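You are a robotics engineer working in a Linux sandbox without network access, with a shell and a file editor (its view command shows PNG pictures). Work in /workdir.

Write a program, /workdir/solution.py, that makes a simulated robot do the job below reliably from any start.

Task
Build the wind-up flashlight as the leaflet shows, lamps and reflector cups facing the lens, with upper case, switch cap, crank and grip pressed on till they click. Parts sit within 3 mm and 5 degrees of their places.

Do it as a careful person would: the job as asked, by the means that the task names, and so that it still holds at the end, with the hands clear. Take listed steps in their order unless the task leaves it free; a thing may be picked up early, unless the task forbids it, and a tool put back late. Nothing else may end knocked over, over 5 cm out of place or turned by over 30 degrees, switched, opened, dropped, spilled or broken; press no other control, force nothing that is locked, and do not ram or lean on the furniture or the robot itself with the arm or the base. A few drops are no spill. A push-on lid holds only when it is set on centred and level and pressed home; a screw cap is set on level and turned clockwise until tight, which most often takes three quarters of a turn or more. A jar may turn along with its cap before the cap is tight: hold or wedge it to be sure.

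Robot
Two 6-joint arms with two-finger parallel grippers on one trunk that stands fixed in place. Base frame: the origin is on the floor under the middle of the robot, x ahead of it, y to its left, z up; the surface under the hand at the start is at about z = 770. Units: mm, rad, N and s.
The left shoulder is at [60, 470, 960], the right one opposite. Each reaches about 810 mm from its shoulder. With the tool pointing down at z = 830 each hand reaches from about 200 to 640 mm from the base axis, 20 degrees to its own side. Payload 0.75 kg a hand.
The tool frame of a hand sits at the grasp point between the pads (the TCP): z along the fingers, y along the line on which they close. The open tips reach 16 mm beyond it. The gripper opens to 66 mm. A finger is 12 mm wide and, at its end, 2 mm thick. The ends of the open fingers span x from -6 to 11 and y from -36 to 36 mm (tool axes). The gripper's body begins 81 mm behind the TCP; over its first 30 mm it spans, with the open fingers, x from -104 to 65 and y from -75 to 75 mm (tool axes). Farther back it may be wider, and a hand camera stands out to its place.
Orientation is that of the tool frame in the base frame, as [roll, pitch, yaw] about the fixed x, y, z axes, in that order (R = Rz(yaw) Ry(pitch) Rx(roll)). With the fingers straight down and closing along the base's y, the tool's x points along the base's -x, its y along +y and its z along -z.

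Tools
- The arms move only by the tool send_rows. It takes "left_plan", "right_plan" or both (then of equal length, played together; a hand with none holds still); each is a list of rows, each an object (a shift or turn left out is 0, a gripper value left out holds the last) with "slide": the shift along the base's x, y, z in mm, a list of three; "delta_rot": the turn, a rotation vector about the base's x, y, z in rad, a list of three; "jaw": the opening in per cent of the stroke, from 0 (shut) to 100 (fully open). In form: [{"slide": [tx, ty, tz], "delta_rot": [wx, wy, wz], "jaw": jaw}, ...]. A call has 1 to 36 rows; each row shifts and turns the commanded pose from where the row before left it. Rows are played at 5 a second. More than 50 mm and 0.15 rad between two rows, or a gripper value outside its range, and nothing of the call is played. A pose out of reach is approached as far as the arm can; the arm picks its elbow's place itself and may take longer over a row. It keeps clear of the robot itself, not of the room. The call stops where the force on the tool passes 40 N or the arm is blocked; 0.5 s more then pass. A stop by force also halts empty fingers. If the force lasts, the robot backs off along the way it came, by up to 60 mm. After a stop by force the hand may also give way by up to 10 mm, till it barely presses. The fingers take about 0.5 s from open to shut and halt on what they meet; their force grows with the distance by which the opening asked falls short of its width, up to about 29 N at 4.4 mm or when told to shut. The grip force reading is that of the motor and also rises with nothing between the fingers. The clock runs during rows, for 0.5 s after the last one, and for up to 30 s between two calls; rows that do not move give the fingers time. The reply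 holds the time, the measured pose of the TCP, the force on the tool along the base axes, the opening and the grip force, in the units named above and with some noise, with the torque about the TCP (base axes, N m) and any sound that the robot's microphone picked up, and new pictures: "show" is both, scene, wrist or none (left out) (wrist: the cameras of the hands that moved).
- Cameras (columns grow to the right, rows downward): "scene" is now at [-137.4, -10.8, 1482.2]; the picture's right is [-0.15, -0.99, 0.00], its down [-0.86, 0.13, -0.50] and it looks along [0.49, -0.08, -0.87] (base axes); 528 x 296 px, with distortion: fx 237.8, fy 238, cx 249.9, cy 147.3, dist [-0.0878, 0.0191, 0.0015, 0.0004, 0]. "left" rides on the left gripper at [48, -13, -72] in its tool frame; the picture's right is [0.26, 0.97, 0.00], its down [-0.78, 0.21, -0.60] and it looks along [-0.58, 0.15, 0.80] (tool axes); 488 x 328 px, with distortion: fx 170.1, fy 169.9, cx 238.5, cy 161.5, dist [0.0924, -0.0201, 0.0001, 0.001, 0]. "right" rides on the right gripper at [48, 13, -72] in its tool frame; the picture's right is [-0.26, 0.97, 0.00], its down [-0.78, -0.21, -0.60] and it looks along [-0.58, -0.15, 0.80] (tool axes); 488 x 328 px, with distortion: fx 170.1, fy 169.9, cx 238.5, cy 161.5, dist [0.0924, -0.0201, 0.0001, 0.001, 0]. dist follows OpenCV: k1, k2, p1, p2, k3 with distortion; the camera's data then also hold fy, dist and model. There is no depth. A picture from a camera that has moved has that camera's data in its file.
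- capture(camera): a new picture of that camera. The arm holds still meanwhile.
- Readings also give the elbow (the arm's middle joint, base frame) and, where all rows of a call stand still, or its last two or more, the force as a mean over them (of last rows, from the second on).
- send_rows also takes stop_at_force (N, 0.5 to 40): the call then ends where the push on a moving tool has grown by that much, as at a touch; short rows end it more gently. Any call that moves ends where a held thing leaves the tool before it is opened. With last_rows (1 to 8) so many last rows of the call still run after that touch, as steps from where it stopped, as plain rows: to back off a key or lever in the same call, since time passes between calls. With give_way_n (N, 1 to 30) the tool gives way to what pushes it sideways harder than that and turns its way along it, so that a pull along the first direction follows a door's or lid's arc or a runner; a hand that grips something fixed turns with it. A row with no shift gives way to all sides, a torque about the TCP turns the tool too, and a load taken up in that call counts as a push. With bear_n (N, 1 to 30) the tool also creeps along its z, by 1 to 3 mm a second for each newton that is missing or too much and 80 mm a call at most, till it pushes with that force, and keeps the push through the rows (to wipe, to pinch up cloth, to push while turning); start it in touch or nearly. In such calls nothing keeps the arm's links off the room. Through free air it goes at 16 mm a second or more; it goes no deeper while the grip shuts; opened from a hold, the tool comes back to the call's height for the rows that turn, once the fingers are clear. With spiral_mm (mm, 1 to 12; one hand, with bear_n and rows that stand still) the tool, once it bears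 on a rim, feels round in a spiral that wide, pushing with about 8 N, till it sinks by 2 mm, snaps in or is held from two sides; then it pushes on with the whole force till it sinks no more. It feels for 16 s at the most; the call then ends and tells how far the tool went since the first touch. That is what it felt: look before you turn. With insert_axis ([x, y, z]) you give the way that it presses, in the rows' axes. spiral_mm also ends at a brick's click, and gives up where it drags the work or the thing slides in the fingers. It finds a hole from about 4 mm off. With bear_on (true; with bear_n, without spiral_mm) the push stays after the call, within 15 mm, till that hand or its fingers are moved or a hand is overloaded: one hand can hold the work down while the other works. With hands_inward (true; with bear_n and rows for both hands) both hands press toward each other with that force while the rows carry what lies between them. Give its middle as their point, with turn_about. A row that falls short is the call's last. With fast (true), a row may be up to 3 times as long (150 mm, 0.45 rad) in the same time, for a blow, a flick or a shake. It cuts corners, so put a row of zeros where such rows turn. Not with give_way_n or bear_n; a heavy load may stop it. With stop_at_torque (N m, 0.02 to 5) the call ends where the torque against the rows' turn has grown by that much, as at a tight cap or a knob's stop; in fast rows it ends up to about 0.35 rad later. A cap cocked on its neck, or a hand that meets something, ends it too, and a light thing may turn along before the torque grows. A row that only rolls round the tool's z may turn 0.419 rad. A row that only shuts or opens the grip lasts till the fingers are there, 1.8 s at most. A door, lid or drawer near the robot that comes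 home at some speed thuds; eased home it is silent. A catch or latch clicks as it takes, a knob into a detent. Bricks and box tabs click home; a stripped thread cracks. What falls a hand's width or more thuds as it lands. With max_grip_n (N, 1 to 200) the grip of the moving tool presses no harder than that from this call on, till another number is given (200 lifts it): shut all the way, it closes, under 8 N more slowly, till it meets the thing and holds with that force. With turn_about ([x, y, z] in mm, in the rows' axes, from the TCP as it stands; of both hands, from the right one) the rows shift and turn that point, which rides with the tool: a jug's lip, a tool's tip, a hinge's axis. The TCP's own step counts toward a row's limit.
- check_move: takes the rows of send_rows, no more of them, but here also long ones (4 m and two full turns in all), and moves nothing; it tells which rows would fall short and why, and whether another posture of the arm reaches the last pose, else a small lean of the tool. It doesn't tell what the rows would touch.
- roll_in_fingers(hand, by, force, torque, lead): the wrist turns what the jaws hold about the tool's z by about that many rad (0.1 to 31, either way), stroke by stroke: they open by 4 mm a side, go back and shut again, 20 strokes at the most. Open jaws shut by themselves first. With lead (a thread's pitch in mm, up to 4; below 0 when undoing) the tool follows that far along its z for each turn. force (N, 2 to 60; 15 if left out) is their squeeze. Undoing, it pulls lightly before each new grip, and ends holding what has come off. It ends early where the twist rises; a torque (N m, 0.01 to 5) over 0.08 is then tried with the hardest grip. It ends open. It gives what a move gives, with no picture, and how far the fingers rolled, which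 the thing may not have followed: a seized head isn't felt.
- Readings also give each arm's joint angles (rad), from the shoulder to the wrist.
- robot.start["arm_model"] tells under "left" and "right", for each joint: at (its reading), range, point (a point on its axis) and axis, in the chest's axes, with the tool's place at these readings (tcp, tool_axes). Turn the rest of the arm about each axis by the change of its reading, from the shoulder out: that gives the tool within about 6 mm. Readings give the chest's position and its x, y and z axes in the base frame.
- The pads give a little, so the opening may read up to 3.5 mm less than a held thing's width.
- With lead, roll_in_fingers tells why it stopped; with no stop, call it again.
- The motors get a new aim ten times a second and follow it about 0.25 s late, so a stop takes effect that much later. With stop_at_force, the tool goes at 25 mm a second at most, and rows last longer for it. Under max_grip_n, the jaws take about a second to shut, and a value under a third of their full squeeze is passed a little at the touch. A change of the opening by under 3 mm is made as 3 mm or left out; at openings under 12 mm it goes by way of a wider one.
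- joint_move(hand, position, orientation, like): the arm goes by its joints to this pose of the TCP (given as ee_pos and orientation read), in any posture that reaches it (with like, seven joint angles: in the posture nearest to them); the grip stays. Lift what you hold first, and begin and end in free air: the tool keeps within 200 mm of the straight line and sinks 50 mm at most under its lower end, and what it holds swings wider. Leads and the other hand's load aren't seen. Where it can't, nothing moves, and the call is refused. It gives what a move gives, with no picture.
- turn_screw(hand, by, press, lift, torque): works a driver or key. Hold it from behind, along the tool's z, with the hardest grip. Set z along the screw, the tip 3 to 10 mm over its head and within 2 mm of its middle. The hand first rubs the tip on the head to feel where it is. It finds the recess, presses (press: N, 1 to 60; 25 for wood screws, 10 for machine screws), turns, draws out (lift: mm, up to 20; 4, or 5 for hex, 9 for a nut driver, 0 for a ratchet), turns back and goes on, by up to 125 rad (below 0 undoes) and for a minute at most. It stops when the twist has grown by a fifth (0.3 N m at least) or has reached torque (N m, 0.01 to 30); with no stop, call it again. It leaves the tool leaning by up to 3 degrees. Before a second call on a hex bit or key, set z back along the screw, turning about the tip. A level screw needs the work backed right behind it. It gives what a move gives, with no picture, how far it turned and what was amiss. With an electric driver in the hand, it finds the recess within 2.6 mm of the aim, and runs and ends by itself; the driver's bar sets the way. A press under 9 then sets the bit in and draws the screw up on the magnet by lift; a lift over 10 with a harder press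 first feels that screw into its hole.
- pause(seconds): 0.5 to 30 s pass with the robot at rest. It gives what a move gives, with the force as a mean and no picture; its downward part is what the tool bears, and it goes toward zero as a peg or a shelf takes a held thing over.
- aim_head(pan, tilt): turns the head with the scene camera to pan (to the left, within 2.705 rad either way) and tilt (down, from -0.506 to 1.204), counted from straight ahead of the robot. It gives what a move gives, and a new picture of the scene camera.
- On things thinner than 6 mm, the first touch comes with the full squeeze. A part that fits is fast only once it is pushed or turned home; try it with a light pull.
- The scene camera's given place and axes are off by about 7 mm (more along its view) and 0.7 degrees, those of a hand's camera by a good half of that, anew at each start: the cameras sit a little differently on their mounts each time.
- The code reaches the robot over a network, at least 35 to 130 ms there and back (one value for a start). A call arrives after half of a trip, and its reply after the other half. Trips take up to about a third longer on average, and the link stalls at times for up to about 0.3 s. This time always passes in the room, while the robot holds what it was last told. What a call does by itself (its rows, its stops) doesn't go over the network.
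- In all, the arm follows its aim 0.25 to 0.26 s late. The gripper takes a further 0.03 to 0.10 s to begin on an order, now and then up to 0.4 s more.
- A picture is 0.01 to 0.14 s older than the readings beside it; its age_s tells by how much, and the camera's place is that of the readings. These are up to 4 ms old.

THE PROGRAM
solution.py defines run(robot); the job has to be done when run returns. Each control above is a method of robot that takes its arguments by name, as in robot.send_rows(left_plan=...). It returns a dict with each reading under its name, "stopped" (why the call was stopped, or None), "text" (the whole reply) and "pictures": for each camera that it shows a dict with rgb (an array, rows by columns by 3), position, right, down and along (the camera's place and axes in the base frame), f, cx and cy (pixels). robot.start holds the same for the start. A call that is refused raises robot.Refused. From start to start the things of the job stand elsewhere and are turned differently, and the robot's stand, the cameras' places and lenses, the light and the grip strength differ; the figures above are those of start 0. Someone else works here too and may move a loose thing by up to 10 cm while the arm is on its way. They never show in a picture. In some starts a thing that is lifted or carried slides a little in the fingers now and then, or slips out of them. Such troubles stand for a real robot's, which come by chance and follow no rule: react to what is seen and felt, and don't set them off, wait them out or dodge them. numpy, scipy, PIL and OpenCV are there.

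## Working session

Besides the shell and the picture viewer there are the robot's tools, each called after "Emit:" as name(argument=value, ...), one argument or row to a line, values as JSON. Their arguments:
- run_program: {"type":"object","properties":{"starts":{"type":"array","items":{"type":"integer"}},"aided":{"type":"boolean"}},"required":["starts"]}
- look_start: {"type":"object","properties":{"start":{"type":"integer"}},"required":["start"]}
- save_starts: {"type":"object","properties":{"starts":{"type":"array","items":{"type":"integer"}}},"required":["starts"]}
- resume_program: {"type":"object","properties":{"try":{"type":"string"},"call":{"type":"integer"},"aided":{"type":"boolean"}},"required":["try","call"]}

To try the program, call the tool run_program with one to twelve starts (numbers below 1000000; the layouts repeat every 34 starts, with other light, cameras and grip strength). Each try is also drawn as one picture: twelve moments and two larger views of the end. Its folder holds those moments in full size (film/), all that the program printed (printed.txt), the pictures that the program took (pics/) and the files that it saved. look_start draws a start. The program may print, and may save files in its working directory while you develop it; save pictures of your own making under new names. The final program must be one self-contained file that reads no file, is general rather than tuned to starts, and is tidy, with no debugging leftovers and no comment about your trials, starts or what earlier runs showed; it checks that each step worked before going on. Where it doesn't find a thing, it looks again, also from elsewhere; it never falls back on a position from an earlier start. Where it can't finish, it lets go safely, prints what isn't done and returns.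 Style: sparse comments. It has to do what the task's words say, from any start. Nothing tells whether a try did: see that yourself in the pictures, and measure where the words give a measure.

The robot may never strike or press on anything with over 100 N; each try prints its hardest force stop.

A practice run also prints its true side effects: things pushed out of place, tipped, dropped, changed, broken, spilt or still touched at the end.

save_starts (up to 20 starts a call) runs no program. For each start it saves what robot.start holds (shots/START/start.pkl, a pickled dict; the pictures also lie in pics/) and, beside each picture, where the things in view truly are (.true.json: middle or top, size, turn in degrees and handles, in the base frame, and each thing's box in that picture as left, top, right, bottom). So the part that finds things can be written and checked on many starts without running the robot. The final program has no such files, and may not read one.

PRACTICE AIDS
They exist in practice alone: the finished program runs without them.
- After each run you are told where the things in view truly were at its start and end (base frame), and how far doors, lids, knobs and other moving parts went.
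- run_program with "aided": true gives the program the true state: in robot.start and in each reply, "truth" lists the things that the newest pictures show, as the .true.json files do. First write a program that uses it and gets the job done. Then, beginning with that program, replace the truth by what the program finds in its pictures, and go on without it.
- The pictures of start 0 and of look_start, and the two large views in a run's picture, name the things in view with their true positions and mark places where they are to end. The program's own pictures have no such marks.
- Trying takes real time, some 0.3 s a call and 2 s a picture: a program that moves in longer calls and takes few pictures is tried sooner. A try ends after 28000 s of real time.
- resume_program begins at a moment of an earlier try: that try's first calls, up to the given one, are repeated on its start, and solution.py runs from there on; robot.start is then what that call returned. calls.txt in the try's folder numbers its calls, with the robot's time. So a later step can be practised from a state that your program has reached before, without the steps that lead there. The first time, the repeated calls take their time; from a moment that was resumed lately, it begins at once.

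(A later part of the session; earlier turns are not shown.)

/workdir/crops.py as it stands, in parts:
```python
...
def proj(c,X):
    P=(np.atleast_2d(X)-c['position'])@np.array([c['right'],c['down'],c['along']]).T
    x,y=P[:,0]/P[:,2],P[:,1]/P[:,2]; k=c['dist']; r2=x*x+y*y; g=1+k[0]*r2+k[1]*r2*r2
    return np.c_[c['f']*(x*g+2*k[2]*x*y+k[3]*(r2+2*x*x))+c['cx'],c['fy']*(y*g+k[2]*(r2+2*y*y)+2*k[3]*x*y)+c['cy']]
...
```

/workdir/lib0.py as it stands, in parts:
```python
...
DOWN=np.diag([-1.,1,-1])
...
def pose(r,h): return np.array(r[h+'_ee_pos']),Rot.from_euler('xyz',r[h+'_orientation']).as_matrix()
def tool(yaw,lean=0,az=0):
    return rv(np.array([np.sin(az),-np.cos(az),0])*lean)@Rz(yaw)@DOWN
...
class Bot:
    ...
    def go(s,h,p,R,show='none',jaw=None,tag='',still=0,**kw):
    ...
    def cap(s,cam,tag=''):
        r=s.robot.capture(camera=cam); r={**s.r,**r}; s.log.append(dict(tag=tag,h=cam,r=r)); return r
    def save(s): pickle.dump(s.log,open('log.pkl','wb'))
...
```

View /workdir/v/a.png

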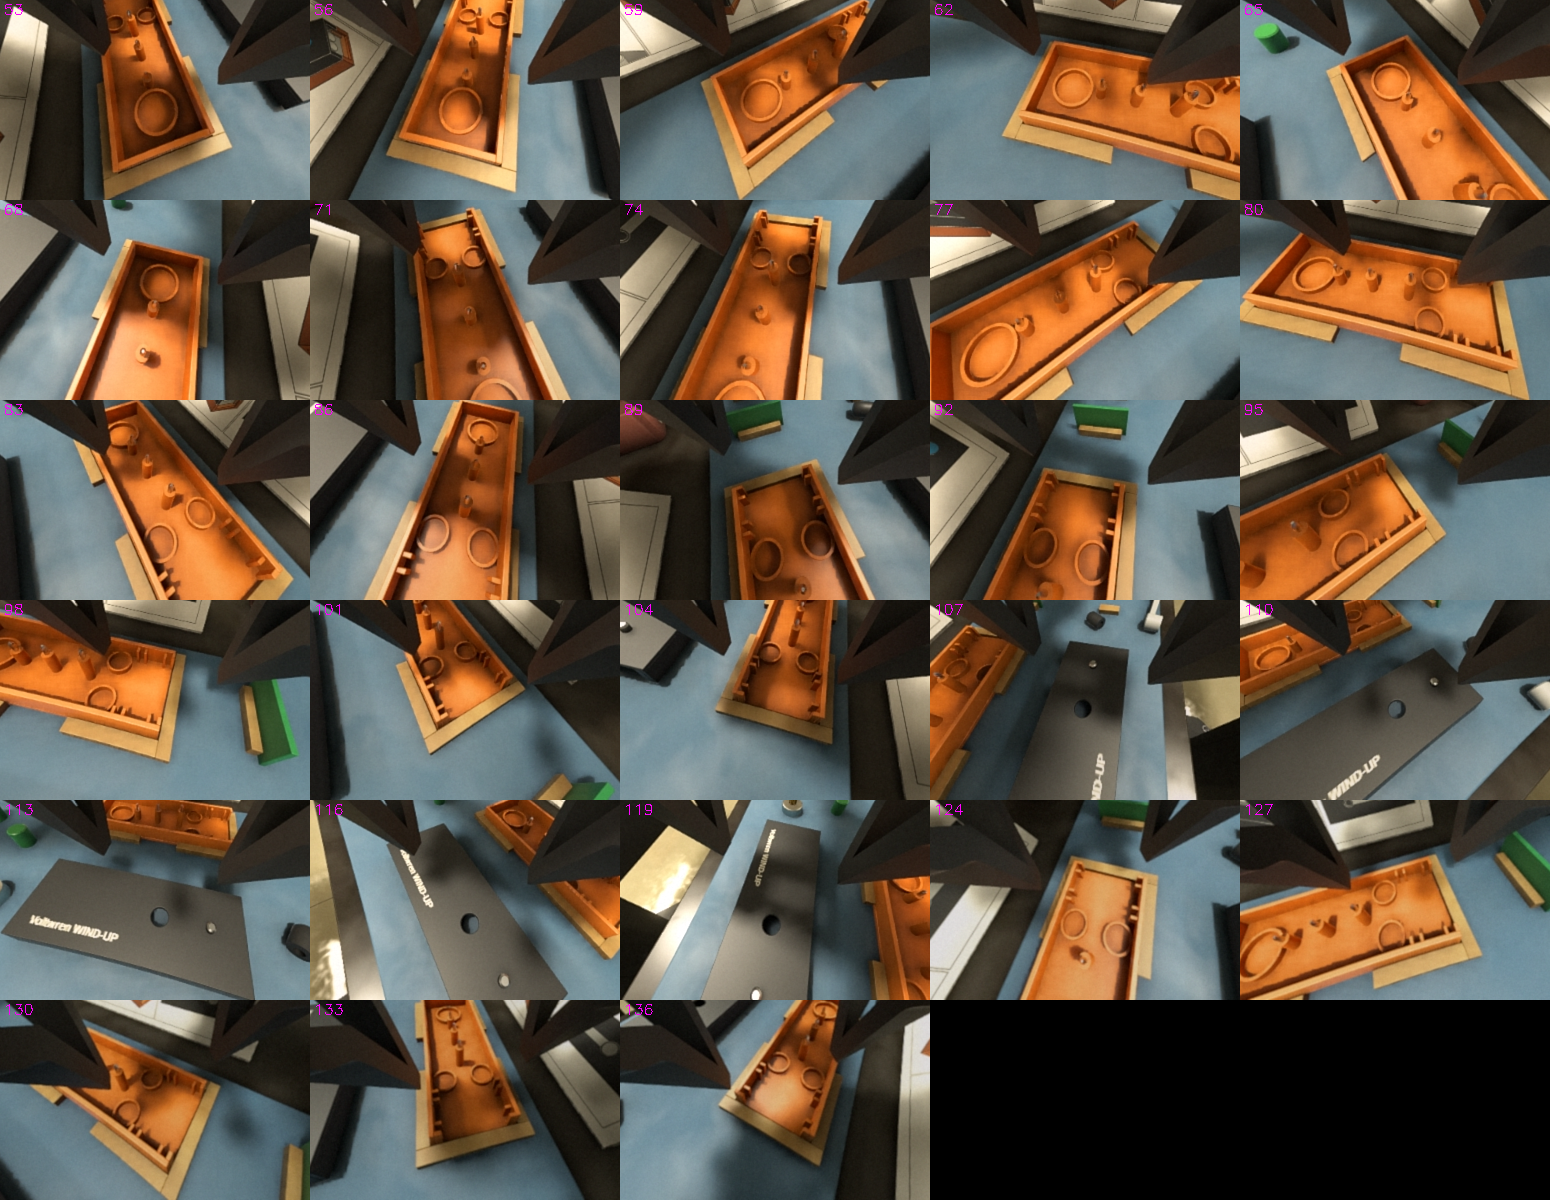

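```bash
cd /workdir
mkdir -p src; cat > src/a_geom.py <<'E'
import numpy as np
import cv2
from scipy.spatial.transform import Rotation

DEG = np.pi / 180
EX, EY, EZ = np.eye(3)


# ---------------------------------------------------------------- geometry

def norm(v):
    return float(np.linalg.norm(v))


def unit(v):
    v = np.asarray(v, float)
    return v / (np.linalg.norm(v, axis=-1, keepdims=True) + 1e-12)


def rot(w):
    return cv2.Rodrigues(np.asarray(w, float))[0]


def rotvec(R):
    return Rotation.from_matrix(R).as_rotvec()


def frame(R=None, p=(0, 0, 0)):
    T = np.eye(4)
    if R is not None:
        T[:3, :3] = R
    T[:3, 3] = p
    return T


def shift(x=0.0, y=0.0, z=0.0):
    return frame(None, (x, y, z))


def turn(w):
    return frame(rot(w))


def inv(T):
    return frame(T[:3, :3].T, -T[:3, :3].T @ T[:3, 3])


def apply(T, X):
    return np.asarray(X, float) @ T[:3, :3].T + T[:3, 3]


def nudge(T, x):
    """T shifted by x[:3] and turned by x[3:] about its own origin, in outer axes."""
    return frame(rot(x[3:]) @ T[:3, :3], T[:3, 3] + x[:3])


def gap(A, B):
    """The nudge that takes B to A."""
    return np.r_[A[:3, 3] - B[:3, 3], rotvec(A[:3, :3] @ B[:3, :3].T)]


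def align(a, b):
    """The shortest rotation that takes direction a to b."""
    a, b = unit(a), unit(b)
    axis = np.cross(a, b)
    if norm(axis) < 1e-9:
        axis = np.cross(a, EX if abs(a[0]) < 0.9 else EY)
    return rot(unit(axis) * np.arccos(np.clip(a @ b, -1, 1)))


def angle(a, b):
    return float(np.arccos(np.clip(unit(a) @ unit(b), -1, 1)))


def wrap(a):
    return (a + np.pi) % (2 * np.pi) - np.pi


E
cat > src/b_shape.py <<'E'
# ---------------------------------------------------------------- solid models

CORNERS = np.array([[x, y, z] for z in (0, 1) for y in (0, 1) for x in (0, 1)])
BLOCK_EDGES = np.array([(i, i + k) for k in (1, 2, 4) for i in range(8) if not i & k])
BLOCK_FACES = np.array([(0, 2, 6, 4), (1, 3, 7, 5), (0, 1, 5, 4), (2, 3, 7, 6), (0, 1, 3, 2), (4, 5, 7, 6)])
(VOID, TABLE, MAT, WOOD, ORANGE, STEEL, BRASS, GREEN, WHITE, YELLOW, RED, CYAN, BLACK, GREY, GLASS,
 HOLE, FINGER) = range(17)


def box(x, y, z, stuff):
    span = np.array([sorted(x), sorted(y), sorted(z)], float)
    return dict(corners=span[np.arange(3), CORNERS], stuff=stuff)


def rod(radius, z, stuff, at=(0, 0), bore=0.0, axes=None):
    """A cylinder or tube from z[0] to z[1] along the third of axes."""
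    axes = np.eye(3) if axes is None else axes
    return dict(radius=radius, bore=bore, half=abs(z[1] - z[0]) / 2, stuff=stuff, axes=axes,
                centre=axes @ [at[0], at[1], (z[0] + z[1]) / 2])


class Shape:
    """A union of six-sided blocks and cylinders that can be ray-cast and gives its edges."""

    def __init__(self, pieces, step=2.0):
        self.pieces = pieces
        blocks = [p for p in pieces if 'corners' in p]
        rods = [p for p in pieces if 'radius' in p]
        self.stuff = np.array([p['stuff'] for p in blocks + rods])
        self.corners = np.array([p['corners'] for p in blocks]).reshape(-1, 8, 3)
        quad = self.corners[:, BLOCK_FACES]
        normal = unit(np.cross(quad[:, :, 2] - quad[:, :, 0], quad[:, :, 3] - quad[:, :, 1]))
        middle = quad.mean(2)
        outward = ((middle - self.corners.mean(1, keepdims=True)) * normal).sum(-1, keepdims=True)
        self.normal = normal * np.sign(outward)
        self.offset = (self.normal * middle).sum(-1)
        self.radius, self.bore, self.half = (np.array([p[k] for p in rods], float) for k in ('radius', 'bore', 'half'))
        self.centre = np.array([p['centre'] for p in rods]).reshape(-1, 3)
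        self.axes = np.array([p['axes'] for p in rods]).reshape(-1, 3, 3)
        self.counts = []
        self.points, self.tangents = self.fixed_edges(step)

    def fixed_edges(self, step, counts=None):
        points, tangents = [], []
        counts = iter(counts or ())

        def along(length, least):
            n = next(counts, 0) or max(least, int(length / step))
            self.counts.append(n)
            return (np.arange(n)[:, None] + 0.5) / n

        for a, b in self.corners[:, BLOCK_EDGES].reshape(-1, 2, 3):
            t = along(norm(b - a), 1)
            points.append(a + t * (b - a))
            tangents.append(np.tile(unit(b - a), (len(t), 1)))
        for c, A, r0, r1, h in zip(self.centre, self.axes, self.radius, self.bore, self.half):
            for r, z in [(r, z) for r in (r0, r1) if r for z in (-h, h)]:
                t = 2 * np.pi * along(2 * np.pi * r, 12)
                points.append(c + r * (np.cos(t) * A[:, 0] + np.sin(t) * A[:, 1]) + z * A[:, 2])
                tangents.append(np.cos(t) * A[:, 1] - np.sin(t) * A[:, 0])
        self.runs = [along(2 * h, 1) * 2 - 1 for h in self.half]
        return np.vstack(points), np.vstack(tangents)

    def edges(self, eye):
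        """Points and tangents of the sharp edges, and of the cylinders' outlines as seen from eye."""
        points, tangents = [self.points], [self.tangents]
        for c, A, r, h, t in zip(self.centre, self.axes, self.radius, self.half, self.runs):
            e = (eye - c) @ A
            spread = np.arccos(min(1.0, r / (np.hypot(e[0], e[1]) + 1e-9)))
            for a in np.arctan2(e[1], e[0]) + np.array([spread, -spread]):
                points.append(c + A @ [r * np.cos(a), r * np.sin(a), 0] + t * h * A[:, 2])
                tangents.append(np.tile(A[:, 2], (len(t), 1)))
        return np.vstack(points), np.vstack(tangents)

    def cast(self, eye, rays):
        """For each ray: the parameter of its first hit (inf for none), the normal and the stuff there."""
        n = len(rays)
        every = np.arange(n)
        reach, normal, stuff = np.full(n, np.inf), np.zeros((n, 3)), np.zeros(n, int)
        if len(self.corners):
            slope = (self.normal.transpose(1, 0, 2) @ rays.T).astype(np.float32)
            t = (self.offset - self.normal @ eye).T[..., None].astype(np.float32) / (slope + 1e-12)
            entries = np.where(slope < 0, t, -1e9)
            enter, leave = entries.max(0), np.where(slope < 0, 1e9, t).min(0)
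            enter[(enter > leave) | (enter < 0)] = np.inf
            k = enter.argmin(0)
            reach, stuff = enter[k, every].astype(float), self.stuff[k]
            normal = self.normal[k, entries[:, k, every].argmax(0)]
        if len(self.radius):
            o = np.einsum('pi,pij->jp', eye - self.centre, self.axes)[..., None]
            d = self.axes.transpose(2, 0, 1) @ rays.T + 1e-12
            a = d[0] ** 2 + d[1] ** 2
            mid = -(o[0] * d[0] + o[1] * d[1]) / a
            rest = mid ** 2 - (o[0] ** 2 + o[1] ** 2) / a
            outer, inner = (np.sqrt(np.maximum(rest + r[:, None] ** 2 / a, 0)) for r in (self.radius, self.bore))
            level, thick = -o[2] / d[2], self.half[:, None] / np.abs(d[2])
            enter, leave = np.maximum(mid - outer, level - thick), np.minimum(mid + outer, level + thick)
            hollow = np.abs(enter - mid) < inner
            enter = np.where(hollow, mid + inner, enter)
            enter[(enter >= leave) | (enter < 0)] = np.inf
            k = enter.argmin(0)
            i = every[enter[k, every] < reach]
            k = k[i]
            reach[i], stuff[i] = enter[k, i], self.stuff[len(self.corners) + k]
            local = (o[:, k, 0] + reach[i] * d[:, k, i]).T
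            flat = reach[i] == (level - thick)[k, i]
            local = unit(np.where(flat[:, None], local * EZ, local * [1, 1, 0]))
            normal[i] = np.einsum('nij,nj->ni', self.axes[k], local * np.where(hollow[k, i], -1, 1)[:, None])
        return reach, normal, np.where(np.isfinite(reach), stuff, VOID)


def cast(bodies, rays):
    """First hits of rays from the origin on (shape, pose) pairs: depth, normal, stuff, index of the body."""
    n = len(rays)
    depth, normal, stuff, owner = np.full(n, 1e6), np.zeros((n, 3)), np.zeros(n, int), np.full(n, -1)
    for k, (shape, T) in enumerate(bodies):
        t, nrm, st = shape.cast(inv(T)[:3, 3], rays @ T[:3, :3])
        hit = t < depth
        depth[hit], normal[hit], stuff[hit], owner[hit] = t[hit], nrm[hit] @ T[:3, :3].T, st[hit], k
    return depth, normal, stuff, owner


E
cat > src/c_view.py <<'E'
# ---------------------------------------------------------------- pictures and model fitting

class View:
    """A picture without lens distortion. pose: the camera in the room; bodies: what rides with it."""
    ZOOM = 2
    maps = {}

    def __init__(self, picture):
        rgb = np.asarray(picture['rgb'])
        self.h, self.w = rgb.shape[:2]
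        self.f = float(picture['f'])
        self.c = np.array([picture['cx'], picture['cy']], float)
        key = (self.f, *self.c, self.h, self.w)
        if key not in self.maps:
            K = np.array([[self.f, 0, self.c[0]], [0, picture.get('fy', self.f), self.c[1]], [0, 0, 1]])
            ideal = np.array([[self.f, 0, self.c[0]], [0, self.f, self.c[1]], [0, 0, 1 / self.ZOOM]]) * self.ZOOM
            mx, my = cv2.initUndistortRectifyMap(K, np.array(picture.get('dist', np.zeros(5)), float), None, ideal,
                                                 (self.w * self.ZOOM, self.h * self.ZOOM), cv2.CV_32FC1)
            inside = (mx > 1) & (mx < self.w - 2) & (my > 1) & (my < self.h - 2)
            self.maps[key] = mx, my, inside[::self.ZOOM, ::self.ZOOM]
        mx, my, self.inside = self.maps[key]
        self.fine = cv2.remap(rgb.astype(np.float32), mx, my, cv2.INTER_CUBIC, borderMode=cv2.BORDER_REPLICATE)
        self.fine = np.maximum(self.fine, 0)
        self.rgb = np.ascontiguousarray(self.fine[::self.ZOOM, ::self.ZOOM])
        axes = Rotation.from_matrix(np.array([picture[k] for k in ('right', 'down', 'along')]).T).as_matrix()
        self.pose = frame(axes, picture['position'])
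        self.bodies = []

    def pixel(self, P):
        return P[..., :2] / np.maximum(P[..., 2:], 1e-3) * self.f + self.c

    def see(self, X):
        return self.pixel(apply(inv(self.pose), X))

    def rays(self, uv):
        uv = np.asarray(uv, float)
        return np.concatenate([(uv - self.c) / self.f, np.ones(uv.shape[:-1] + (1,))], -1)

    def on_plane(self, uv, z):
        d = self.rays(uv) @ self.pose[:3, :3].T
        return self.pose[:3, 3] + d * (z - self.pose[2, 3]) / np.minimum(d[..., 2:], -1e-3)

    def shows(self, uv):
        i = np.clip(np.rint(uv), 0, [self.w - 1, self.h - 1]).astype(int)
        return self.inside[i[..., 1], i[..., 0]] & (np.abs(i - uv).max(-1) < 1)

    def sample(self, uv):
        m = (np.asarray(uv) * self.ZOOM).astype(np.float32)
        return cv2.remap(self.fine, m, None, cv2.INTER_LINEAR, borderMode=cv2.BORDER_REPLICATE)


def tone(rgb):
    """Log brightness and two log colour ratios; shadows change only the first."""
    v = np.log(rgb + 12.0)
    return np.stack([np.log(rgb.mean(-1) + 12.0), v[..., 0] - v[..., 1], v[..., 2] - v[..., 1]], -1)


class Outline:
    """The edge points of a shape at pose T that a view shows, with the stuff on their two sides."""

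    def __init__(self, view, shape, T, others=()):
        to_cam = inv(view.pose)
        C = to_cam @ T
        X, tangent = shape.edges(inv(C)[:3, 3])
        P = apply(C, X)
        index = np.flatnonzero((P[:, 2] > 20) & view.shows(view.pixel(P)))
        P, tangent = P[index], tangent[index] @ C[:3, :3].T
        uv = view.pixel(P)
        run = tangent[:, :2] - P[:, :2] / P[:, 2:] * tangent[:, 2:]
        normal = unit(run) @ [[0, 1], [-1, 0]]
        bodies = [(shape, C)] + [(s, to_cam @ S) for s, S in others] + view.bodies
        sides = np.array([-0.12, 0.12])[:, None, None] * normal + uv
        depth, facing, stuff, owner = (a.reshape((2, len(uv)) + a.shape[1:])
                                       for a in cast(bodies, view.rays(sides.reshape(-1, 2))))
        on = (np.abs(depth - P[:, 2]) < 0.018 * P[:, 2]) & (owner == 0)
        step = np.abs(depth[0] - depth[1]) > 0.02 * P[:, 2]
        real = (stuff[0] != stuff[1]) | step | ((facing[0] * facing[1]).sum(-1) < 0.7)
        keep = on.any(0) & real & (depth.min(0) > 0.982 * P[:, 2]) & (np.linalg.norm(run, axis=1) > 0.25)
        flip = ~on[0]
        normal[flip] *= -1
        stuff = np.where(flip, stuff[::-1], stuff)
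        self.view = view
        self.index, self.uv, self.normal = index[keep], uv[keep], normal[keep]
        self.X = X[self.index]
        self.inner, self.outer = stuff[:, keep]
        self.border = self.inner != self.outer
        self.length = (np.linalg.norm(run, axis=1) * view.f / P[:, 2])[keep]
        if view.bodies and len(self.uv):
            near = self.uv + np.array([-2.0, 2.0])[:, None, None] * self.normal
            depth, _, stuff, _ = cast(view.bodies, view.rays(near.reshape(-1, 2)))
            hidden = (stuff == FINGER).reshape(2, -1) & (depth.reshape(2, -1) < P[keep, 2] + 3)
            self.only(~hidden.any(0) | (self.inner == FINGER))

    def only(self, keep):
        for k in ('index', 'uv', 'normal', 'X', 'inner', 'outer', 'border', 'length'):
            setattr(self, k, getattr(self, k)[keep])
        return self

    def search(self, uv, reach):
        """Where the picture's edges lie along the normals from uv: offsets, and strengths from 0 to 1."""
        t = np.arange(-reach - 2, reach + 2.01, 0.5)
        line = uv[:, None] + t[:, None] * self.normal[:, None]
        aside = (self.normal @ [[0, 1], [-1, 0]])[:, None] * 0.9
        rgb = sum(self.view.sample(line + s * aside) for s in (-1, 0, 1)) / 3
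        change = tone(rgb)
        change = change[:, 3:] - change[:, :-3]
        colour = np.where(self.border, 2.5, 1.0)[:, None]
        power = np.sqrt(change[..., 0] ** 2 + colour ** 2 * (change[..., 1:] ** 2).sum(-1))
        sharp = np.linalg.norm(rgb[:, 3:] - rgb[:, :-3], axis=-1)
        t = (t[3:] + t[:-3])[1:-1] / 2
        mid = sharp[:, 1:-1]
        peak = (mid >= sharp[:, :-2]) & (mid > sharp[:, 2:])
        power = np.maximum(power[:, 1:-1], np.maximum(power[:, 2:], power[:, :-2]))
        strength = np.where(peak, power ** 2 / (power ** 2 + 0.15 ** 2), 0)
        merit = strength * np.sqrt(power) * np.exp(-0.5 * (t / (0.6 * reach + 0.3)) ** 2)
        k = merit.argmax(1)
        i = np.arange(len(k))
        a, b, c = sharp[i, k], sharp[i, k + 1], sharp[i, k + 2]
        return t[k] + 0.25 * np.clip((c - a) / (2 * b - a - c + 1e-6), -1, 1), strength[i, k]


def spread(shift_mm, turn_deg, axes=None):
    """The information matrix of a pose that is known to these sigmas, along the given axes."""
    sigma = np.r_[np.ones(3) * shift_mm, np.ones(3) * turn_deg * DEG]
    A = np.kron(np.eye(2), np.eye(3) if axes is None else axes)
    return A @ np.diag(sigma ** -2.0) @ A.T


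def edge_rows(outline, T):
    """Pixel places of an outline's points for the pose T, and their change along the normals with a nudge."""
    view = outline.view
    W = apply(T, outline.X)
    P = apply(inv(view.pose), W)
    n = outline.normal
    g = np.c_[n, -(n * P[:, :2]).sum(1) / P[:, 2]] * view.f / P[:, 2:] @ view.pose[:3, :3].T
    return view.pixel(P), np.c_[g, np.cross(W - T[:3, 3], g)]


class Fit:
    """Refines the pose of a shape so that its edges lie on those in the views."""

    def __init__(self, views, shape, T, info, others=(), reaches=(5, 3, 2, 1.5), prior=None):
        prior = T if prior is None else prior
        self.info, self.score, self.count = info, 0.0, 0
        drawn, outlines = None, []
        for reach in reaches:
            if drawn is None or norm(gap(T, drawn) * [1, 1, 1, 25, 25, 25]) > 1.0:
                drawn = T
                outlines = [o for o in (Outline(v, shape, T, others) for v in views) if len(o.uv) > 3]
            if not outlines:
                break
            rows, offsets, strengths = [], [], []
            for o in outlines:
                uv, J = edge_rows(o, T)
                offset, strength = o.search(uv, reach)
                rows.append(J)
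                offsets.append(offset)
                strengths.append(strength)
            J, offset, strength = np.vstack(rows), np.concatenate(offsets), np.concatenate(strengths)
            worth = np.concatenate([np.where(o.border, 1.0, 0.4) * np.minimum(o.length, 1.5) for o in outlines])
            x, away = np.zeros(6), gap(T, prior)
            for width in np.array([1.0, 0.6, 0.4, 0.3, 0.25]) * reach:
                w = worth * strength / (1 + ((offset - J @ x) / width) ** 2) ** 2 / (0.35 + 0.25 * reach) ** 2
                self.info = info + J.T @ (w[:, None] * J)
                x = np.linalg.solve(self.info, J.T @ (w * offset) - info @ away)
            T = nudge(T, x)
            self.miss = offset - J @ x
            self.hits = strength * np.exp(-0.5 * (self.miss / 0.6) ** 2)
            self.count, self.score = float(worth.sum()), float(worth @ self.hits / worth.sum())
        self.T, self.outlines = T, outlines
        self.sigma = np.sqrt(np.diag(np.linalg.inv(self.info)))


E
cat > dev.py <<'E'
import glob,pickle,sys,time
for _f in sorted(glob.glob('/workdir/src/*.py')):
    exec(compile(open(_f).read(),_f,'exec'))
np.set_printoptions(suppress=True,linewidth=200,precision=2)
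def sheet(ims,cols,out='/workdir/v/a.png'):
    H=max(i.shape[0] for i in ims); W=max(i.shape[1] for i in ims)
    o=np.zeros((H*((len(ims)+cols-1)//cols),W*min(cols,len(ims)),3),np.uint8)
    for k,i in enumerate(ims): o[k//cols*H:k//cols*H+i.shape[0],k%cols*W:k%cols*W+i.shape[1]]=i
    cv2.imwrite(out,o[...,::-1])
def overlay(view,items,centre=None,size=(120,120),s=3,label='',others=(),gamma=1.0,flip=True):
    """items: list of (shape,T)"""
    outs=[Outline(view,sh,T,[b for k,b in enumerate(items) if k!=i]+list(others)) for i,(sh,T) in enumerate(items)]
    if centre is None:
        uv=outs[0].uv; centre=(uv.min(0)+uv.max(0))/2 if len(uv) else view.c
    x0=np.array(centre)-np.array(size)/2
    g=np.stack(np.meshgrid(np.arange(int(size[0]*s)),np.arange(int(size[1]*s))),-1)/s+x0
    im=(255*(np.clip(view.sample(g),0,255)/255)**gamma).astype(np.uint8)
    for k,o in enumerate(outs):
        for u,b in zip(o.uv,o.border):
            p=np.rint((u-x0)*s).astype(int)
            if 0<=p[0]<im.shape[1] and 0<=p[1]<im.shape[0]:
                im[p[1]:p[1]+(1 if s<4 else 2),p[0]:p[0]+(1 if s<4 else 2)]=[(0,255,0) if b else (0,255,255),(255,0,255),(255,255,0),(255,255,255)][k%4]
    im=im[::-1,::-1].copy() if flip else im
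    cv2.putText(im,label,(3,13),0,0.45,(255,255,255),1)
    return im
E
cat > calib_case.py <<'E'
from dev import *
L=pickle.load(open('runs/006_start0/log.pkl','rb'))
V={i:View(e['r']['pictures'][e['h']]) for i,e in enumerate(L) if e['r'].get('pictures')}
v=V[80]; 
im=cv2.resize(np.clip(v.rgb[20:190,90:400],0,255).astype(np.uint8),None,fx=5,fy=5,interpolation=cv2.INTER_CUBIC)
v=V[127]; 
im2=cv2.resize(np.clip(v.rgb[20:190,90:400],0,255).astype(np.uint8),None,fx=5,fy=5,interpolation=cv2.INTER_CUBIC)
sheet([im,im2],1)
E
python3 calib_case.py
```

```text
(no output)
```

View /workdir/v/a.png

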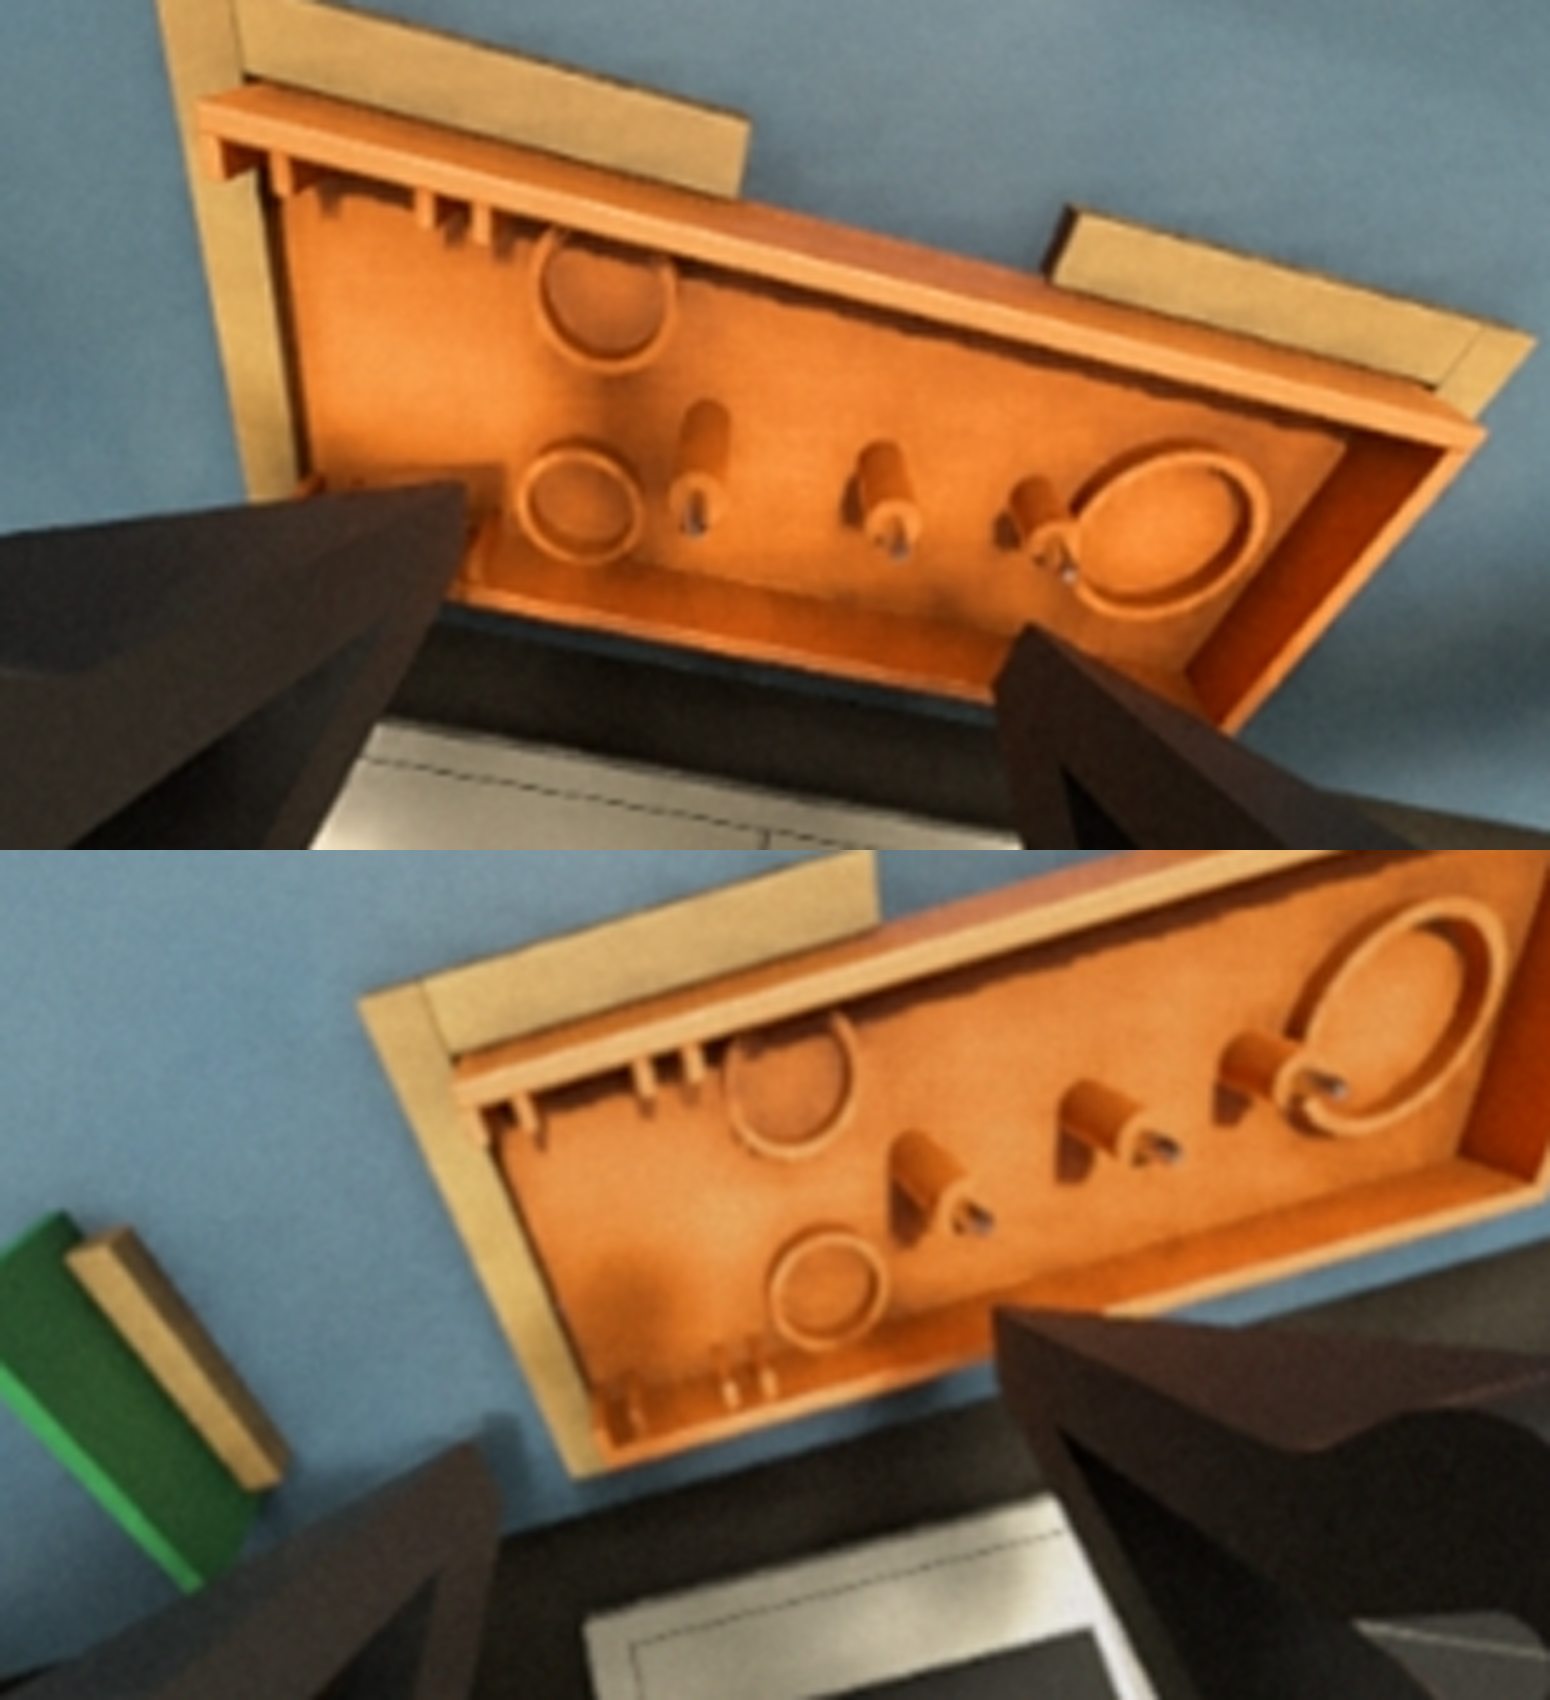

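```bash
cd /workdir; cat > t1.py <<'E'
from dev import *
from scipy.optimize import least_squares
L=pickle.load(open('runs/006_start0/log.pkl','rb'))
V=[View(L[i]['r']['pictures'][L[i]['h']]) for i in (80,127)]
TC=frame(rot([0,0,-np.pi/2]),[420,70,779])
P=dict(H=20,jx=83,jy=38,jh=6,g=20,cx=35,cy=15,ch=6,dx=-55,dh=6,p1=-38,p2=-14,p3=14,t1=25,t2=28,t3=34,s1=16,s2=20,s3=24,r1=74,r2=69,r3=53,r4=47,ry=21)
def pts(p):
    p=type('o',(),p)
    A=[((75,-28,p.H),(200,103),(455,1080)),((-75,-28,p.H),(1488,432),None),((75,28,p.H),None,(608,1468)),((-75,28,p.H),None,(1545,1197)),
    ((-p.jx,-p.jy,p.jh),(1537,340),None),((p.jx,-p.jy,p.jh),None,(358,1002)),((-p.g,-p.jy,p.jh),(1078,208),None),((p.g,-p.jy,p.jh),(750,124),(875,848)),
    ((p.cx,-p.cy,p.ch),(603,288),(790,1082)),((p.cx,p.cy,p.ch),(580,508),(828,1290)),((p.dx,0,p.dh),(1168,535),(1400,1015)),
    ((p.p3,0,p.t3),(693,527),(985,1222)),((p.p2,0,p.t2),(898,548),(1175,1155)),((p.p1,0,p.t1),(1068,576),(1340,1087)),
    ((p.p3,0,p.s3),(698,500),(962,1205)),((p.p2,0,p.s2),(893,523),(1148,1140)),((p.p1,0,p.s1),(1053,547),(1305,1092)),
    ((p.r1,-p.ry,p.H),(212,178),(482,1140)),((p.r2,-p.ry,p.H),(282,192),(525,1128)),((p.r3,-p.ry,p.H),(425,226),(647,1093)),((p.r4,-p.ry,p.H),(482,242),(695,1080)),
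    ((p.r3,p.ry,p.H),None,(733,1385)),((p.r4,p.ry,p.H),None,(768,1375)),((-72.5,25.5,2.5),(1185,668),(1460,1155))]
    return A
def f(x):
    A=pts(dict(zip(P,x[12:]))); r=[]
    for k,v in enumerate(V):
        C=inv(nudge(v.pose,x[6*k:6*k+6]))@TC
        for a in A:
            if a[1+k]: r+=list(v.pixel(apply(C,a[0]))-((np.array(a[1+k])-[0,850*k]+.5)/5-.5+[90,20]))
    return np.r_[r,(x[12:]-list(P.values()))*0.02]
s=least_squares(f,np.r_[np.zeros(12),list(P.values())])
print(s.x[:12].reshape(2,6)*[1,1,1,57,57,57]); print({k:round(float(v),1) for k,v in zip(P,s.x[12:])}); print(s.fun)
E
python3 t1.py
```

```text
[[-13.76  -8.99  -7.94  -0.12  -5.99  -1.85]
 [  0.75  -4.73   6.56  -2.3    1.15   1.44]]
{'H': 17.4, 'jx': 84.5, 'jy': 36.3, 'jh': 3.6, 'g': 20.0, 'cx': 34.7, 'cy': 15.5, 'ch': 6.8, 'dx': -53.3, 'dh': 5.1, 'p1': -31.2, 'p2': -7.8, 'p3': 18.2, 't1': 24.4, 't2': 27.4, 't3': 31.9, 's1': 17.9, 's2': 21.0, 's3': 25.1, 'r1': 75.0, 'r2': 68.5, 'r3': 53.3, 'r4': 47.3, 'ry': 21.0}
[ 0.33 -0.72 -0.01 -0.79  0.24 -0.4  -0.09  0.85  0.64 -0.06 -0.19  0.63  0.1  -0.55  0.1  -0.47  0.13  0.03  0.18  0.7  -0.65 -0.24 -0.04 -0.27  0.2   0.41  0.09  0.32  0.76 -0.16 -0.68  0.12 -0.28
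  0.43 -0.61 -0.05 -0.34  0.24 -0.54  0.16  0.43 -1.04  0.05  0.17  0.17  0.18 -0.62 -0.33  0.13 -0.71 -0.19  0.54  0.15  0.52 -0.34  0.33 -0.51 -0.44 -0.05  1.33  0.41 -0.02 -0.3  -0.29  0.41 -1.98
 -0.71  0.64  0.8   0.03  0.61 -0.19  0.58 -0.44 -0.38  0.7   0.15  0.56 -0.21  0.43 -0.05  0.03 -0.03 -0.05  0.   -0.01  0.01  0.02  0.03 -0.02  0.14  0.12  0.08 -0.01 -0.01 -0.04  0.04  0.02  0.02
  0.02 -0.01  0.01  0.01  0.  ]
```

```bash
cd /workdir; python3 - <<'E'
s=open('src/b_shape.py').read()
s=s.replace("        self.counts = []\n","").replace("def fixed_edges(self, step, counts=None):","def fixed_edges(self, step):").replace("        counts = iter(counts or ())\n","")
s=s.replace("""            n = next(counts, 0) or max(least, int(length / step))
            self.counts.append(n)
""","""            n = max(least, int(length / step))
""")
open('src/b_shape.py','w').write(s)
E
cat >> dev.py <<'E'
def bundle(make,P,items,rounds=((4,1),(3,1),(2,1),(1.5,1),(1.5,1)),fixed=(),sig=3.0,step=1.5137,verbose=True,crease=0.5):
    """items: list of dict(views,T,info,[prior],[others],[kw]); make(p,**kw)->pieces. Refines P and each T"""
    names=[k for k in P if k not in fixed]; P=dict(P); P0=dict(P)
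    def mk(P,kw): return Shape(make(type('o',(),P),**kw),step)
    for it in items: it.setdefault('prior',it['T'])
    for reach,_ in rounds:
        cache={}; blocks=[]
        for it in items:
            key=repr(it.get('kw',{}))
            if key not in cache:
                sh=mk(P,it.get('kw',{})); alt=[]
                for k in names:
                    for e in (1e-3,-1e-3):
                        a=mk({**P,k:P[k]+e},it.get('kw',{}))
                        if len(a.edges(EZ*100+EX*100)[0])==len(sh.edges(EZ*100+EX*100)[0]): break
                    alt.append((a,e))
                cache[key]=sh,alt
            sh,alt=cache[key]; T=it['T']; rows=[]
            for v in it['views']:
                o=Outline(v,sh,T,it.get('others',()))
                if len(o.uv)<4: continue
                uv,J=edge_rows(o,T); off,st=o.search(uv,reach)
                eye=inv(inv(v.pose)@T)[:3,3]
                Jp=np.array([((a.edges(eye)[0][o.index]-o.X)@T[:3,:3].T*J[:,:3]).sum(1)/e for a,e in alt]).T.reshape(len(J),len(names))
                rows.append((J,Jp,off,st*np.where(o.border,1,crease)*np.minimum(o.length,1.5)))
            blocks.append([np.concatenate(z) for z in zip(*rows)] if rows else None)
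        xp=np.zeros(len(names)); xs=[np.zeros(6) for _ in items]
        for width in np.array([1,.6,.4,.3,.25])*reach:
            H=np.eye(len(names))/sig**2; g=-np.array([P[k]-P0[k] for k in names])/sig**2; keep=[]
            for it,b,x in zip(items,blocks,xs):
                if b is None: keep.append(None); continue
                J,Jp,off,w0=b; res=off-J@x-Jp@xp; w=w0/(1+(res/width)**2)**2/0.5**2
                A=it['info']+J.T@(w[:,None]*J); B=J.T@(w[:,None]*Jp); a=J.T@(w*off)-it['info']@gap(it['T'],it['prior'])
                Ai=np.linalg.inv(A); H+=Jp.T@(w[:,None]*Jp)-B.T@Ai@B; g+=Jp.T@(w*off)-B.T@Ai@a; keep.append((Ai,B,a))
                it['score']=(w0*np.exp(-.5*(res/.6)**2)).sum()/len(w0); it['rms']=np.sqrt((w*res**2).sum()/w.sum()); it['A']=A
            xp=np.linalg.solve(H,g); xs=[k[0]@(k[2]-k[1]@xp) if k else np.zeros(6) for k in keep]
        for it,x in zip(items,xs): it['T']=nudge(it['T'],x)
        for k,d in zip(names,xp): P[k]=float(P[k]+d)
    sd=np.sqrt(np.diag(np.linalg.inv(H)))
    if verbose: print(', '.join('%s=%.2f(%.2f)'%(k,P[k],s) for k,s in zip(names,sd))); print('score',np.array([it.get('score',0) for it in items]),'rms',np.mean([it.get('rms',0) for it in items]))
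    return P
E
cat > solution.py <<'E'
import sys; sys.path.insert(0,'/workdir')
from lib0 import *
def run(robot):
    b=Bot(robot)
    b.go('right',[300,-350,1000],DOWN)
    for h,p,R in (('left',[530,180,900],tool(0,50*D,0)),('right',[500,130,900],tool(30*D,55*D,30*D))):
        if h=='right': b.go('left',[300,350,1000],DOWN); p=[440,60,900]; R=tool(50*D,50*D,50*D)
        b.go(h,p,R)
        for j in (100,80,60,45,30,15,0,100):
            r=b.go(h,p,R,'wrist',jaw=j,still=4,tag='jaw'); print(j,r[h+'_width'])
    b.go('right',[330,-150,930],tool(90*D,70*D,90*D))
    for yaw in (0,-45,-90,-135):
        b.go('left',[330,-30,900],tool(yaw*D,15*D,-60*D),jaw=100 if yaw else 0,still=3); b.cap('right','side')
    b.go('left',[330,-30,900],tool(-90*D,15*D,-60*D),jaw=0,still=3); b.cap('right','side')
    b.save()
E
```

```text
(no output)
```

Emit:
run_program(
  starts=[0],
)

```text
start 0: the program ran to its end; ended at 55 s after 31 calls; force stops 0; side effects: none; picture: runs/007_start0/film.png
truly, at the start (base frame, mm): dynamo middle [303.0, 185.0, 791.0], turned 111.0 degrees; storage cell middle [359.0, 199.0, 789.0], turned 135.0 degrees; storage cell middle [383.0, 251.0, 789.0], turned -106.0 degrees; small gear middle [444.0, 388.0, 779.0], turned -43.0 degrees; middle gear middle [345.0, 366.0, 781.0], turned 5.0 degrees; drive gear middle [274.0, 279.0, 792.0], turned -115.0 degrees; lamp board middle [420.0, -65.0, 794.0], turned -90.0 degrees; triple reflector middle [496.0, -178.0, 776.0], turned 14.0 degrees; front lens middle [420.0, -125.0, 794.0], turned -90.0 degrees; upper case middle [310.0, 70.0, 792.0], turned -90.0 degrees; switch cap middle [267.0, -205.0, 783.0], turned -155.0 degrees; winding crank middle [259.0,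 -77.0, 786.0], turned 79.0 degrees; crank grip middle [323.0, -48.0, 786.0], turned 54.0 degrees; dead battery middle [298.0, 480.0, 798.0], turned 147.0 degrees; new white battery middle [262.0, 480.0, 798.0], turned 147.0 degrees; flashlight leaflet middle [602.0, 180.0, 903.0], turned -91.0 degrees
truly, at the end (base frame, mm): dynamo middle [303.0, 185.0, 791.0], turned 111.0 degrees; storage cell middle [359.0, 199.0, 789.0], turned 135.0 degrees; storage cell middle [383.0, 251.0, 789.0], turned -106.0 degrees; small gear middle [444.0, 388.0, 779.0], turned -43.0 degrees; middle gear middle [345.0, 366.0, 781.0], turned 5.0 degrees; drive gear middle [274.0, 279.0, 792.0], turned -115.0 degrees; lamp board middle [420.0, -65.0, 794.0], turned -90.0 degrees; triple reflector middle [496.0, -178.0, 776.0], turned 14.0 degrees; front lens middle [420.0, -125.0, 794.0], turned -90.0 degrees; upper case middle [310.0, 70.0, 792.0], turned -90.0 degrees; winding crank middle [259.0, -77.0, 786.0], turned 79.0 degrees; assembly board middle [360.0, 70.0, 779.0], turned -90.0 degrees; lower case middle [420.0, 70.0, 796.0], turned -90.0 degrees; flat battery box middle [558.0, -135.0, 791.0], turned -81.0 degrees; test battery box middle [542.0, -280.0, 791.0], turned -95.0 degrees; flashlight leaflet middle [602.0, 180.0, 903.0], turned -91.0 degrees
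100 65.9
80 53.0
60 40.0
45 30.1
30 20.0
15 9.9
0 0.0
100 65.9
100 65.9
80 53.0
60 40.0
45 30.1
30 20.0
15 9.9
0 0.0
100 65.9
```

```bash
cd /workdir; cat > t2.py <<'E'
from dev import *
L=pickle.load(open('runs/007_start0/log.pkl','rb'))
J=[e for e in L if e['tag']=='jaw']
ims=[]
for e in [J[0],J[3],J[6],J[8],J[11],J[14]]:
    v=View(e['r']['pictures'][e['h']]); im=(255*(np.clip(v.fine[220:,100:880],0,255)/255)**0.5).astype(np.uint8); ims.append(im)
sheet(ims,2)
ims=[]
for e in L:
    if e['tag']=='side':
        v=View(e['r']['pictures'][e['h']]); im=(255*(np.clip(v.fine[150:650,330:640],0,255)/255)**0.5).astype(np.uint8)[::-1,::-1]; ims.append(im)
sheet(ims,5,'v/b.png')
E
python3 t2.py
```

```text
(no output)
```

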